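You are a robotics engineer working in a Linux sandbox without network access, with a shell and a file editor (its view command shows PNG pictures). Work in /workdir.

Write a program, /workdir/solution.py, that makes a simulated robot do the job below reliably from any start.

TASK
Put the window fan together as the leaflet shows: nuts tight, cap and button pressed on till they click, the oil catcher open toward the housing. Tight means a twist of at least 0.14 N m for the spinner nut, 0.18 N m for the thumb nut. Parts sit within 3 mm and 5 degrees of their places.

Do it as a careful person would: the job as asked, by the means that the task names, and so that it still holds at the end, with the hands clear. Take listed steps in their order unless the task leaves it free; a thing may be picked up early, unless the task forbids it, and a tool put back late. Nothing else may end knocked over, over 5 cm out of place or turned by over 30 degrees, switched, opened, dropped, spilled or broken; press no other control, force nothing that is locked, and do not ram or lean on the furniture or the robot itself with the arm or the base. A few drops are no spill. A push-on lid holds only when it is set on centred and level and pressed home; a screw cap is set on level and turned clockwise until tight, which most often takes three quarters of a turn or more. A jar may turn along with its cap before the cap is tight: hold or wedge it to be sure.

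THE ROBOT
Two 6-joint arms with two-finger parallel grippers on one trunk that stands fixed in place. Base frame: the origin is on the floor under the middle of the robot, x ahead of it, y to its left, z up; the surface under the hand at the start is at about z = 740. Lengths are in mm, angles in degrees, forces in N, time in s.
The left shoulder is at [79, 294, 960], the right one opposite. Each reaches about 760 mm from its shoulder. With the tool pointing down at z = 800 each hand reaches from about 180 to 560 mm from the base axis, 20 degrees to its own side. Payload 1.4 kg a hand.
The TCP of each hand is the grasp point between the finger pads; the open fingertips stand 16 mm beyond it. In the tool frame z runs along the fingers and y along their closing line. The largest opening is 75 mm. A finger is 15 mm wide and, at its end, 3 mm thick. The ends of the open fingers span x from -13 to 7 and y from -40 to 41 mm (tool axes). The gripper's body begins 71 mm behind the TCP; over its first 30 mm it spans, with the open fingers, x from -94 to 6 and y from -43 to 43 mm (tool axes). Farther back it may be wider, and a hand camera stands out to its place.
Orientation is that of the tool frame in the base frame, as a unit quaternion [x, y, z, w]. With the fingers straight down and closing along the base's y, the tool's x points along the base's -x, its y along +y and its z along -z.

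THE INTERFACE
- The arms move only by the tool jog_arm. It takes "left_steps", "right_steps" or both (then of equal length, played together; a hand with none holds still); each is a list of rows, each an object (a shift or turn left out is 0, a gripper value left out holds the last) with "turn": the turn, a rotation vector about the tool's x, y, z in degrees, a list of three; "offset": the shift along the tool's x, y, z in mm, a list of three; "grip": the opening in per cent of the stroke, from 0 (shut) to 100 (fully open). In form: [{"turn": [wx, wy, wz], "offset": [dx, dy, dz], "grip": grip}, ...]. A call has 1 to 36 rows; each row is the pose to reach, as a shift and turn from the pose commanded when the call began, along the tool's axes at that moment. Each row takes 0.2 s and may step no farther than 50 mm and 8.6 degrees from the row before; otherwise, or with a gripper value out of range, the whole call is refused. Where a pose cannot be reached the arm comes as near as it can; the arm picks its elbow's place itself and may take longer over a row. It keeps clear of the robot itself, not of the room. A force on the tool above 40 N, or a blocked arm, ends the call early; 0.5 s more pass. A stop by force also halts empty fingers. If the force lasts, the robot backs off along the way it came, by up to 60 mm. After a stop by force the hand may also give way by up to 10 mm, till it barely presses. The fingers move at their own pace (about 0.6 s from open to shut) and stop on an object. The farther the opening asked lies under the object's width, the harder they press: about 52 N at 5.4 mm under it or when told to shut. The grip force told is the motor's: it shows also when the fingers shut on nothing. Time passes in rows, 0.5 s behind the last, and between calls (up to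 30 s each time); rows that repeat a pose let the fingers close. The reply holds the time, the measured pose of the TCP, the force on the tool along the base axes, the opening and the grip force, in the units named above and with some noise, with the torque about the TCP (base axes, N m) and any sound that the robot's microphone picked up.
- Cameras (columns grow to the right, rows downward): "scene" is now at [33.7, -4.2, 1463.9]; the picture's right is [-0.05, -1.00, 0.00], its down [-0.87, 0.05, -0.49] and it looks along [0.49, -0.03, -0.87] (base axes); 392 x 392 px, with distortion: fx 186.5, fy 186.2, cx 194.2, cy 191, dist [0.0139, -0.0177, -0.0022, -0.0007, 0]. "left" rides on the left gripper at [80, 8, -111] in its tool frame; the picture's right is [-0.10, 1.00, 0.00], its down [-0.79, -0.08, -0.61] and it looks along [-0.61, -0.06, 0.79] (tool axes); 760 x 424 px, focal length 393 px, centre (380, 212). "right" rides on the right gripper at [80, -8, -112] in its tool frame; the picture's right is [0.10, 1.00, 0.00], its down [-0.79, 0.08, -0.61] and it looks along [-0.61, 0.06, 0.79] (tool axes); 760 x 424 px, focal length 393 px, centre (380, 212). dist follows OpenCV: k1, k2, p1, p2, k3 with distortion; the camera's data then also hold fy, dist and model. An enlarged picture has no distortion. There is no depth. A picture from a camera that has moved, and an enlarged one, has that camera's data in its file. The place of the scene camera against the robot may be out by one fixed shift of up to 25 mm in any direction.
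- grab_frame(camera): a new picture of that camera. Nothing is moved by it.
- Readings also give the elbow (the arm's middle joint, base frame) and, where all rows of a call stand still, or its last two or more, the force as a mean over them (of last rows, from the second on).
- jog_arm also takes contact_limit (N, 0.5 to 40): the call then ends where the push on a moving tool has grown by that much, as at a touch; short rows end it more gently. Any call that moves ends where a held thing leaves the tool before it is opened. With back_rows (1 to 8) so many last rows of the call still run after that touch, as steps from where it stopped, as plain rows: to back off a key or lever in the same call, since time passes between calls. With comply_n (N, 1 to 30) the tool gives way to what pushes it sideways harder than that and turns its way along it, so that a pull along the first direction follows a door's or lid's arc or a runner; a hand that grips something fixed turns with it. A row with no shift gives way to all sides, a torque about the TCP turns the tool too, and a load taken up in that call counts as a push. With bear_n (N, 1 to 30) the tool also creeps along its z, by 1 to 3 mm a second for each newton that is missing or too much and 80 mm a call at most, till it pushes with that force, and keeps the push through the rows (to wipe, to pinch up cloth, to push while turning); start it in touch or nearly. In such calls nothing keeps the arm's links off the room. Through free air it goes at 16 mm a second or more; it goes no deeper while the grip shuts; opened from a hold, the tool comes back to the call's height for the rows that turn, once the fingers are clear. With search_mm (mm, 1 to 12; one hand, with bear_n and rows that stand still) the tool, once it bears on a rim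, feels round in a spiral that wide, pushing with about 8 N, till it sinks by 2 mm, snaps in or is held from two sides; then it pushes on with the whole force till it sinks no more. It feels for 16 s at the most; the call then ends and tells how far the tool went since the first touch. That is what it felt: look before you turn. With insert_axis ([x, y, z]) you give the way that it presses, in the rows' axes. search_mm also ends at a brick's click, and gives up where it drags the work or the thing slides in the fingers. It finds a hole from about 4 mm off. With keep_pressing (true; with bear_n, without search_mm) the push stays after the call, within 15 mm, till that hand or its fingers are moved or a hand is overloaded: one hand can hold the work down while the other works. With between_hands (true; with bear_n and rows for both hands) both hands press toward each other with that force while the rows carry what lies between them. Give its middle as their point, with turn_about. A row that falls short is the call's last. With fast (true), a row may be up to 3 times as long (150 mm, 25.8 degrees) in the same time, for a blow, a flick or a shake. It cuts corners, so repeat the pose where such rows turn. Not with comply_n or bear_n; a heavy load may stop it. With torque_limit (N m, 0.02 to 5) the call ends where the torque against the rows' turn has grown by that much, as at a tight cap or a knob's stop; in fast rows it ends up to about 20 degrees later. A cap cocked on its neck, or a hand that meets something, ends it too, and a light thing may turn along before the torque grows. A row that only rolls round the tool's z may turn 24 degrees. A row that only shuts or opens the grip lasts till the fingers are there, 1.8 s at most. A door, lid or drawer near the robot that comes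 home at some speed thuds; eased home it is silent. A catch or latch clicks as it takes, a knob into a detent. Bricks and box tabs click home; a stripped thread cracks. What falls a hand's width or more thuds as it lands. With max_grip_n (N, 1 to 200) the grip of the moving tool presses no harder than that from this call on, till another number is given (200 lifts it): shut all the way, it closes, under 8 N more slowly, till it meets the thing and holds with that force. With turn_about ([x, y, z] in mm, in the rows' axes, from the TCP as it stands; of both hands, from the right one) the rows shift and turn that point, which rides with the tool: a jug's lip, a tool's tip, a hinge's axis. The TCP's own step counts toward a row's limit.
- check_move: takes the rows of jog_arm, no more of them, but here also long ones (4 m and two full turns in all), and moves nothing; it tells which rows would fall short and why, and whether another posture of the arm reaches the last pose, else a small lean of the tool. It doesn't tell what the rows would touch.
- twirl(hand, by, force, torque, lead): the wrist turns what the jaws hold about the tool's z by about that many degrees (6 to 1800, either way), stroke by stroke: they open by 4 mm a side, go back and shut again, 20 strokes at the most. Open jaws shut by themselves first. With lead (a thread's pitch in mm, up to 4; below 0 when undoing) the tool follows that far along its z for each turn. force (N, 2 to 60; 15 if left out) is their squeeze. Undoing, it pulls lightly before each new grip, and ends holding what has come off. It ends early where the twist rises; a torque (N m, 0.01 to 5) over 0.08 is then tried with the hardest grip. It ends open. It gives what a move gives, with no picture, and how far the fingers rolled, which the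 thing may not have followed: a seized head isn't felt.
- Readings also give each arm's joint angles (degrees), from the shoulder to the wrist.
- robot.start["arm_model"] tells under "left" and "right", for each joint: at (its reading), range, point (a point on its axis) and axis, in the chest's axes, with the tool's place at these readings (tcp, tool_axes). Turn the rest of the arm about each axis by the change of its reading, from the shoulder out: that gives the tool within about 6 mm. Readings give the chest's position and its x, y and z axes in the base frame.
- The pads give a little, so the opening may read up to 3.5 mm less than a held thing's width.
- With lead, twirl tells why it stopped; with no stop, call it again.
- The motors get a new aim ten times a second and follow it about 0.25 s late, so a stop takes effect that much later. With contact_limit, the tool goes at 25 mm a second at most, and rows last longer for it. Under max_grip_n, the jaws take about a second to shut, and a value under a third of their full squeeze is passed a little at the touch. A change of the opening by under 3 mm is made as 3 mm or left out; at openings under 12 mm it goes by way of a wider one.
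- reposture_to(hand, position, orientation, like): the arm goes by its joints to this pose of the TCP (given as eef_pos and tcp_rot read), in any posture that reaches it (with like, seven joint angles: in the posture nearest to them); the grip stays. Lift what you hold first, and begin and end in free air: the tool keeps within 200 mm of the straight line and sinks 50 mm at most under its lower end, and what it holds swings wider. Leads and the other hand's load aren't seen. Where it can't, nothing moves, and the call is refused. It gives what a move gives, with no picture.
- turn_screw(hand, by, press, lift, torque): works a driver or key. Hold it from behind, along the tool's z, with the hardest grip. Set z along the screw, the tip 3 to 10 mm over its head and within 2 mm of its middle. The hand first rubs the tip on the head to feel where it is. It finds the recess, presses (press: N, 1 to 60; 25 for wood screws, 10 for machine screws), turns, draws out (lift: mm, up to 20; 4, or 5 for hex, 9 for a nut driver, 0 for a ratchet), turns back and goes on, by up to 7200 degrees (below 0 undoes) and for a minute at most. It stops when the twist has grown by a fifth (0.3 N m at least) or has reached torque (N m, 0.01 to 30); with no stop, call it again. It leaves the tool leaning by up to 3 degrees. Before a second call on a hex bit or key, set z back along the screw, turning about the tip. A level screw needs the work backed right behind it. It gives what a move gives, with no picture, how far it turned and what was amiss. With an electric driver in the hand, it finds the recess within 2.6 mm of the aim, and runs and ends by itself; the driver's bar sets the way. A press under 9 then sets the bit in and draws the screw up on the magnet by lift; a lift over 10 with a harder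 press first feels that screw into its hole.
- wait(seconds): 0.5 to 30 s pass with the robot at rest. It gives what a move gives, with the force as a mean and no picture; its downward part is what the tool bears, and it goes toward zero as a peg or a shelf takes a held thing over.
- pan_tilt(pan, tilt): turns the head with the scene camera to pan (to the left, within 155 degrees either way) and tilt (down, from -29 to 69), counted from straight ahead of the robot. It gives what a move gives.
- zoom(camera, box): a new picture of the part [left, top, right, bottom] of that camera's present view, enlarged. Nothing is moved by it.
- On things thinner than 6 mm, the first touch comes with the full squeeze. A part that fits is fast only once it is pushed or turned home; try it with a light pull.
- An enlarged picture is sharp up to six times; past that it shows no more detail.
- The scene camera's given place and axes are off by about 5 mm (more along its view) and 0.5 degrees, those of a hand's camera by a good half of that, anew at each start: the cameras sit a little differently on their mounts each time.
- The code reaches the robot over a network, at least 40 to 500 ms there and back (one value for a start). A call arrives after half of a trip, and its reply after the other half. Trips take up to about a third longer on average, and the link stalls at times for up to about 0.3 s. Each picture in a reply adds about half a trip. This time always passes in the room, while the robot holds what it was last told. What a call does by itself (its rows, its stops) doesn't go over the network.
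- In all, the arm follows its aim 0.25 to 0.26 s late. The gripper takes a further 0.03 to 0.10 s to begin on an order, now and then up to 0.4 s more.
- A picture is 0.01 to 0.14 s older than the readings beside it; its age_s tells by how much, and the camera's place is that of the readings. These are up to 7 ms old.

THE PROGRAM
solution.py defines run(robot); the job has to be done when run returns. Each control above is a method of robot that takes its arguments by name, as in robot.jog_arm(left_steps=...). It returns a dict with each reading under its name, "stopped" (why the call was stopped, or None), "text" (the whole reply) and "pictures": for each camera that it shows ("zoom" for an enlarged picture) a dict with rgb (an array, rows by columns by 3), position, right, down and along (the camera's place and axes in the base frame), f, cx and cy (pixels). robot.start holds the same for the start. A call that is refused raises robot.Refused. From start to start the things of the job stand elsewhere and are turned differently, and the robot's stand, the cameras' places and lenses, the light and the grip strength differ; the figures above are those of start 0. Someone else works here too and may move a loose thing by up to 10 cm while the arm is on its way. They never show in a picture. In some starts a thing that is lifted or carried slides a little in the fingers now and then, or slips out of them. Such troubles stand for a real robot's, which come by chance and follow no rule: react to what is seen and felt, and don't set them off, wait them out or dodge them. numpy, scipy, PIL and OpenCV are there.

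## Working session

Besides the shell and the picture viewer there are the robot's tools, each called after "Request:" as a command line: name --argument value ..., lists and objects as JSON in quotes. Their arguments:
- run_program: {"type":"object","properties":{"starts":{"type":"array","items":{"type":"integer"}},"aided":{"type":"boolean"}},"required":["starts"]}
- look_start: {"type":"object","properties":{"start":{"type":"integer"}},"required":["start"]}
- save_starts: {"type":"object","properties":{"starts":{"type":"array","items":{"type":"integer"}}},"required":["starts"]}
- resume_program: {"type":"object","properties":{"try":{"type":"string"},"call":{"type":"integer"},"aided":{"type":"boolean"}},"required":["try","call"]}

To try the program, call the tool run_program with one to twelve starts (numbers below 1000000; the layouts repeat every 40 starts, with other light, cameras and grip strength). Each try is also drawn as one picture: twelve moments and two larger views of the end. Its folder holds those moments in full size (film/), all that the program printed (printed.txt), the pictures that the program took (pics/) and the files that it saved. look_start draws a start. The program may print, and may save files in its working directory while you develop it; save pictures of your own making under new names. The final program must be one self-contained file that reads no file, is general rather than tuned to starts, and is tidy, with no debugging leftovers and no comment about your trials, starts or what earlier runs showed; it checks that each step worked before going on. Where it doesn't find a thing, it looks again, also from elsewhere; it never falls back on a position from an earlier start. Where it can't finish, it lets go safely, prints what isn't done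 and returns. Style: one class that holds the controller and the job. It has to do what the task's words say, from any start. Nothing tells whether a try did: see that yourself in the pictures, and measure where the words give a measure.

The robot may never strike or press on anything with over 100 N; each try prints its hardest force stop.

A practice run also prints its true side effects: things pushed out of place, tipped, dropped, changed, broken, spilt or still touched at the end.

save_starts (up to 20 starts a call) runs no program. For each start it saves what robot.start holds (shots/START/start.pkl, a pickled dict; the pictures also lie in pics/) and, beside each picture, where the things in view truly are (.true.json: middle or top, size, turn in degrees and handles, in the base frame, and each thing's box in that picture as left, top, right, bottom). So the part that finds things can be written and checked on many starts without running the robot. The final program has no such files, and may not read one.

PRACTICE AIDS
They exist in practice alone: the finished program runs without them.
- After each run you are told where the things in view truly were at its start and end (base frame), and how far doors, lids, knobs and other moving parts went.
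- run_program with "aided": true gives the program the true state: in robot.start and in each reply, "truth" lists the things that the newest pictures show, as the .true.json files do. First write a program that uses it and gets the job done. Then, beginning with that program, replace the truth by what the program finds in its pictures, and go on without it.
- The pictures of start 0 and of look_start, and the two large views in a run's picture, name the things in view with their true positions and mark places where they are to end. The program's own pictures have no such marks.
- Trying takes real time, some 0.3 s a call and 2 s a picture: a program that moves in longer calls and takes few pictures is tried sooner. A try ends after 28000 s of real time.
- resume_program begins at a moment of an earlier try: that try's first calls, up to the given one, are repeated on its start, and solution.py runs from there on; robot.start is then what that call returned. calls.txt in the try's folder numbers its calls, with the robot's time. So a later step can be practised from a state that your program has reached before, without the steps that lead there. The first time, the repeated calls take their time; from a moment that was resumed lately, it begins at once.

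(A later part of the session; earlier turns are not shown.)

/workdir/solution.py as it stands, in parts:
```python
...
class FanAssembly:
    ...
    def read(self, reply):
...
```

```bash
cd /workdir && python3 - <<'E'
import ast,collections,tokenize,re
src=open('solution.py').read(); t=ast.parse(src)
loads=collections.Counter()
for n in ast.walk(t):
    if isinstance(n,ast.Name) and isinstance(n.ctx,ast.Load): loads[n.id]+=1
    if isinstance(n,ast.Attribute) and isinstance(n.ctx,ast.Load): loads[n.attr]+=1
print('classes',[n.name for n in ast.walk(t) if isinstance(n,ast.ClassDef)])
print('imports',[ast.unparse(n) for n in ast.walk(t) if isinstance(n,(ast.Import,ast.ImportFrom))])
print('unused defs',[n.name for n in ast.walk(t) if isinstance(n,ast.FunctionDef) and not loads[n.name]])
print('unused names',sorted({n.id for n in ast.walk(t) if isinstance(n,ast.Name) and isinstance(n.ctx,ast.Store) and not loads[n.id]}))
print('unused attrs',sorted({n.attr for n in ast.walk(t) if isinstance(n,ast.Attribute) and isinstance(n.ctx,ast.Store) and not loads[n.attr]}))
for f in ast.walk(t):
    if isinstance(f,ast.FunctionDef):
        l={n.id for n in ast.walk(f) if isinstance(n,ast.Name) and isinstance(n.ctx,ast.Load)}
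        s={n.id for n in ast.walk(f) if isinstance(n,ast.Name) and isinstance(n.ctx,ast.Store)}|{a.arg for a in f.args.args}
        u=s-l-{'_'}
        if u: print('  unused in',f.name,u)
print('--- comments')
for k in tokenize.generate_tokens(open('solution.py').readline):
    if k.type==tokenize.COMMENT: print(k.start[0],k.string)
E
grep -nE 'open\(|imwrite|imread|np\.(load|save)|pickle|print\(|time\.sleep' solution.py; grep -niE 'trial|\btry [0-9]|earlier|practice|debug|start [0-9]|\bruns\b' solution.py; head -20 solution.py
```

```text
classes ['FanAssembly']
imports ['import contextlib', 'import functools', 'import itertools', 'import re', 'from types import SimpleNamespace as Record', 'import cv2', 'import numpy as np', 'from scipy.optimize import least_squares', 'from scipy.spatial import ConvexHull', 'from scipy.spatial.transform import Rotation']
unused defs ['__init__']
unused names ['_']
unused attrs []
--- comments
20 # ---------------------------------------------------------------- poses (4 x 4, mm and degrees)
99 # ---------------------------------------------------------------- the arms' geometry
110 # degrees per N m, not seen by the readings
111 # degrees per N m, reading against command
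116 # An arm's errors: the zero of each joint, the pose of its base, the pose of its camera.
182 # ---------------------------------------------------------------- shapes
341 # ---------------------------------------------------------------- the gripper and the fan
345 # the top of a boss on a board
350 # the symmetry of the housing, the guard, the oil catcher and the rest
353 # A finger's edge as its camera sees it; y counts from the face of the pad.
554 # ---------------------------------------------------------------- pictures
776 # ---------------------------------------------------------------- the table seen from above
780 # a hue unlike any
847 # ---------------------------------------------------------------- the controller and the job
853 # mm over a grasp, from where the hand looks at the part
854 # mm that a fitted part may seem to lie over its seat
855 # mm beside its goal from which a hand is taken to be held back
856 # degrees by which a fallen part may lean off the pose that is tried for it
857 # troubles after which a step is given up
858 # N m beyond what the task asks, as the joints' friction blurs the torque
859 # about a seat
860 # N
893 # ------------------------------------------------------------ talking to the robot
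916 # ------------------------------------------------------------ moving
1095 # ------------------------------------------------------------ looking
1477 # ------------------------------------------------------------ calibrating
1592 # ------------------------------------------------------------ choosing grasps
1627 # A loose part may fall the last bit onto its seat, and beside a thin one the fingers may brush the ground.
1713 # ------------------------------------------------------------ bringing things within reach
1906 # ------------------------------------------------------------ handling
2087 # ------------------------------------------------------------ fastening
2165 # ------------------------------------------------------------ the job
2255:            print("The fan is put together.")
2258:            print(f"Not done: {left}. With the first of these, {trouble}.")
2262:            print(f"Not done: pushing a board back to its place; {trouble}.")
253:    """A round body. The profile runs from its foot outward, up and inward: (radius, z[, rounding[, weight]])."""
256:    runs = unit(np.diff(rows[:, :2], axis=0))
257:    normals = np.c_[runs[:, 1], -runs[:, 0]]
262:    for a, b, run, normal in zip(rows, rows[1:], runs, normals):
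"""Puts the window fan together as its leaflet shows.

The scene camera finds the housing and the parts by colour and outline. Each arm learns its own errors by looking at
the housing, which is then drawn within reach. One part after another is looked at closely, taken up, measured in the
fingers, aimed at its seat with the hand's camera and lowered onto it. Nuts are turned till the wrist feels them tight,
cap and button are pressed till a click is heard, and every part is seen on its seat before the next one is taken.
"""
import contextlib
import functools
import itertools
import re
from types import SimpleNamespace as Record

import cv2
import numpy as np
from scipy.optimize import least_squares
from scipy.spatial import ConvexHull
from scipy.spatial.transform import Rotation

# ---------------------------------------------------------------- poses (4 x 4, mm and degrees)
```

```bash
cd /workdir && cmp solution.py runs/036_start171/solution.py && python3 -m py_compile solution.py && echo "solution.py is the file that ran on 160-171"
```

```text
solution.py is the file that ran on 160-171
```

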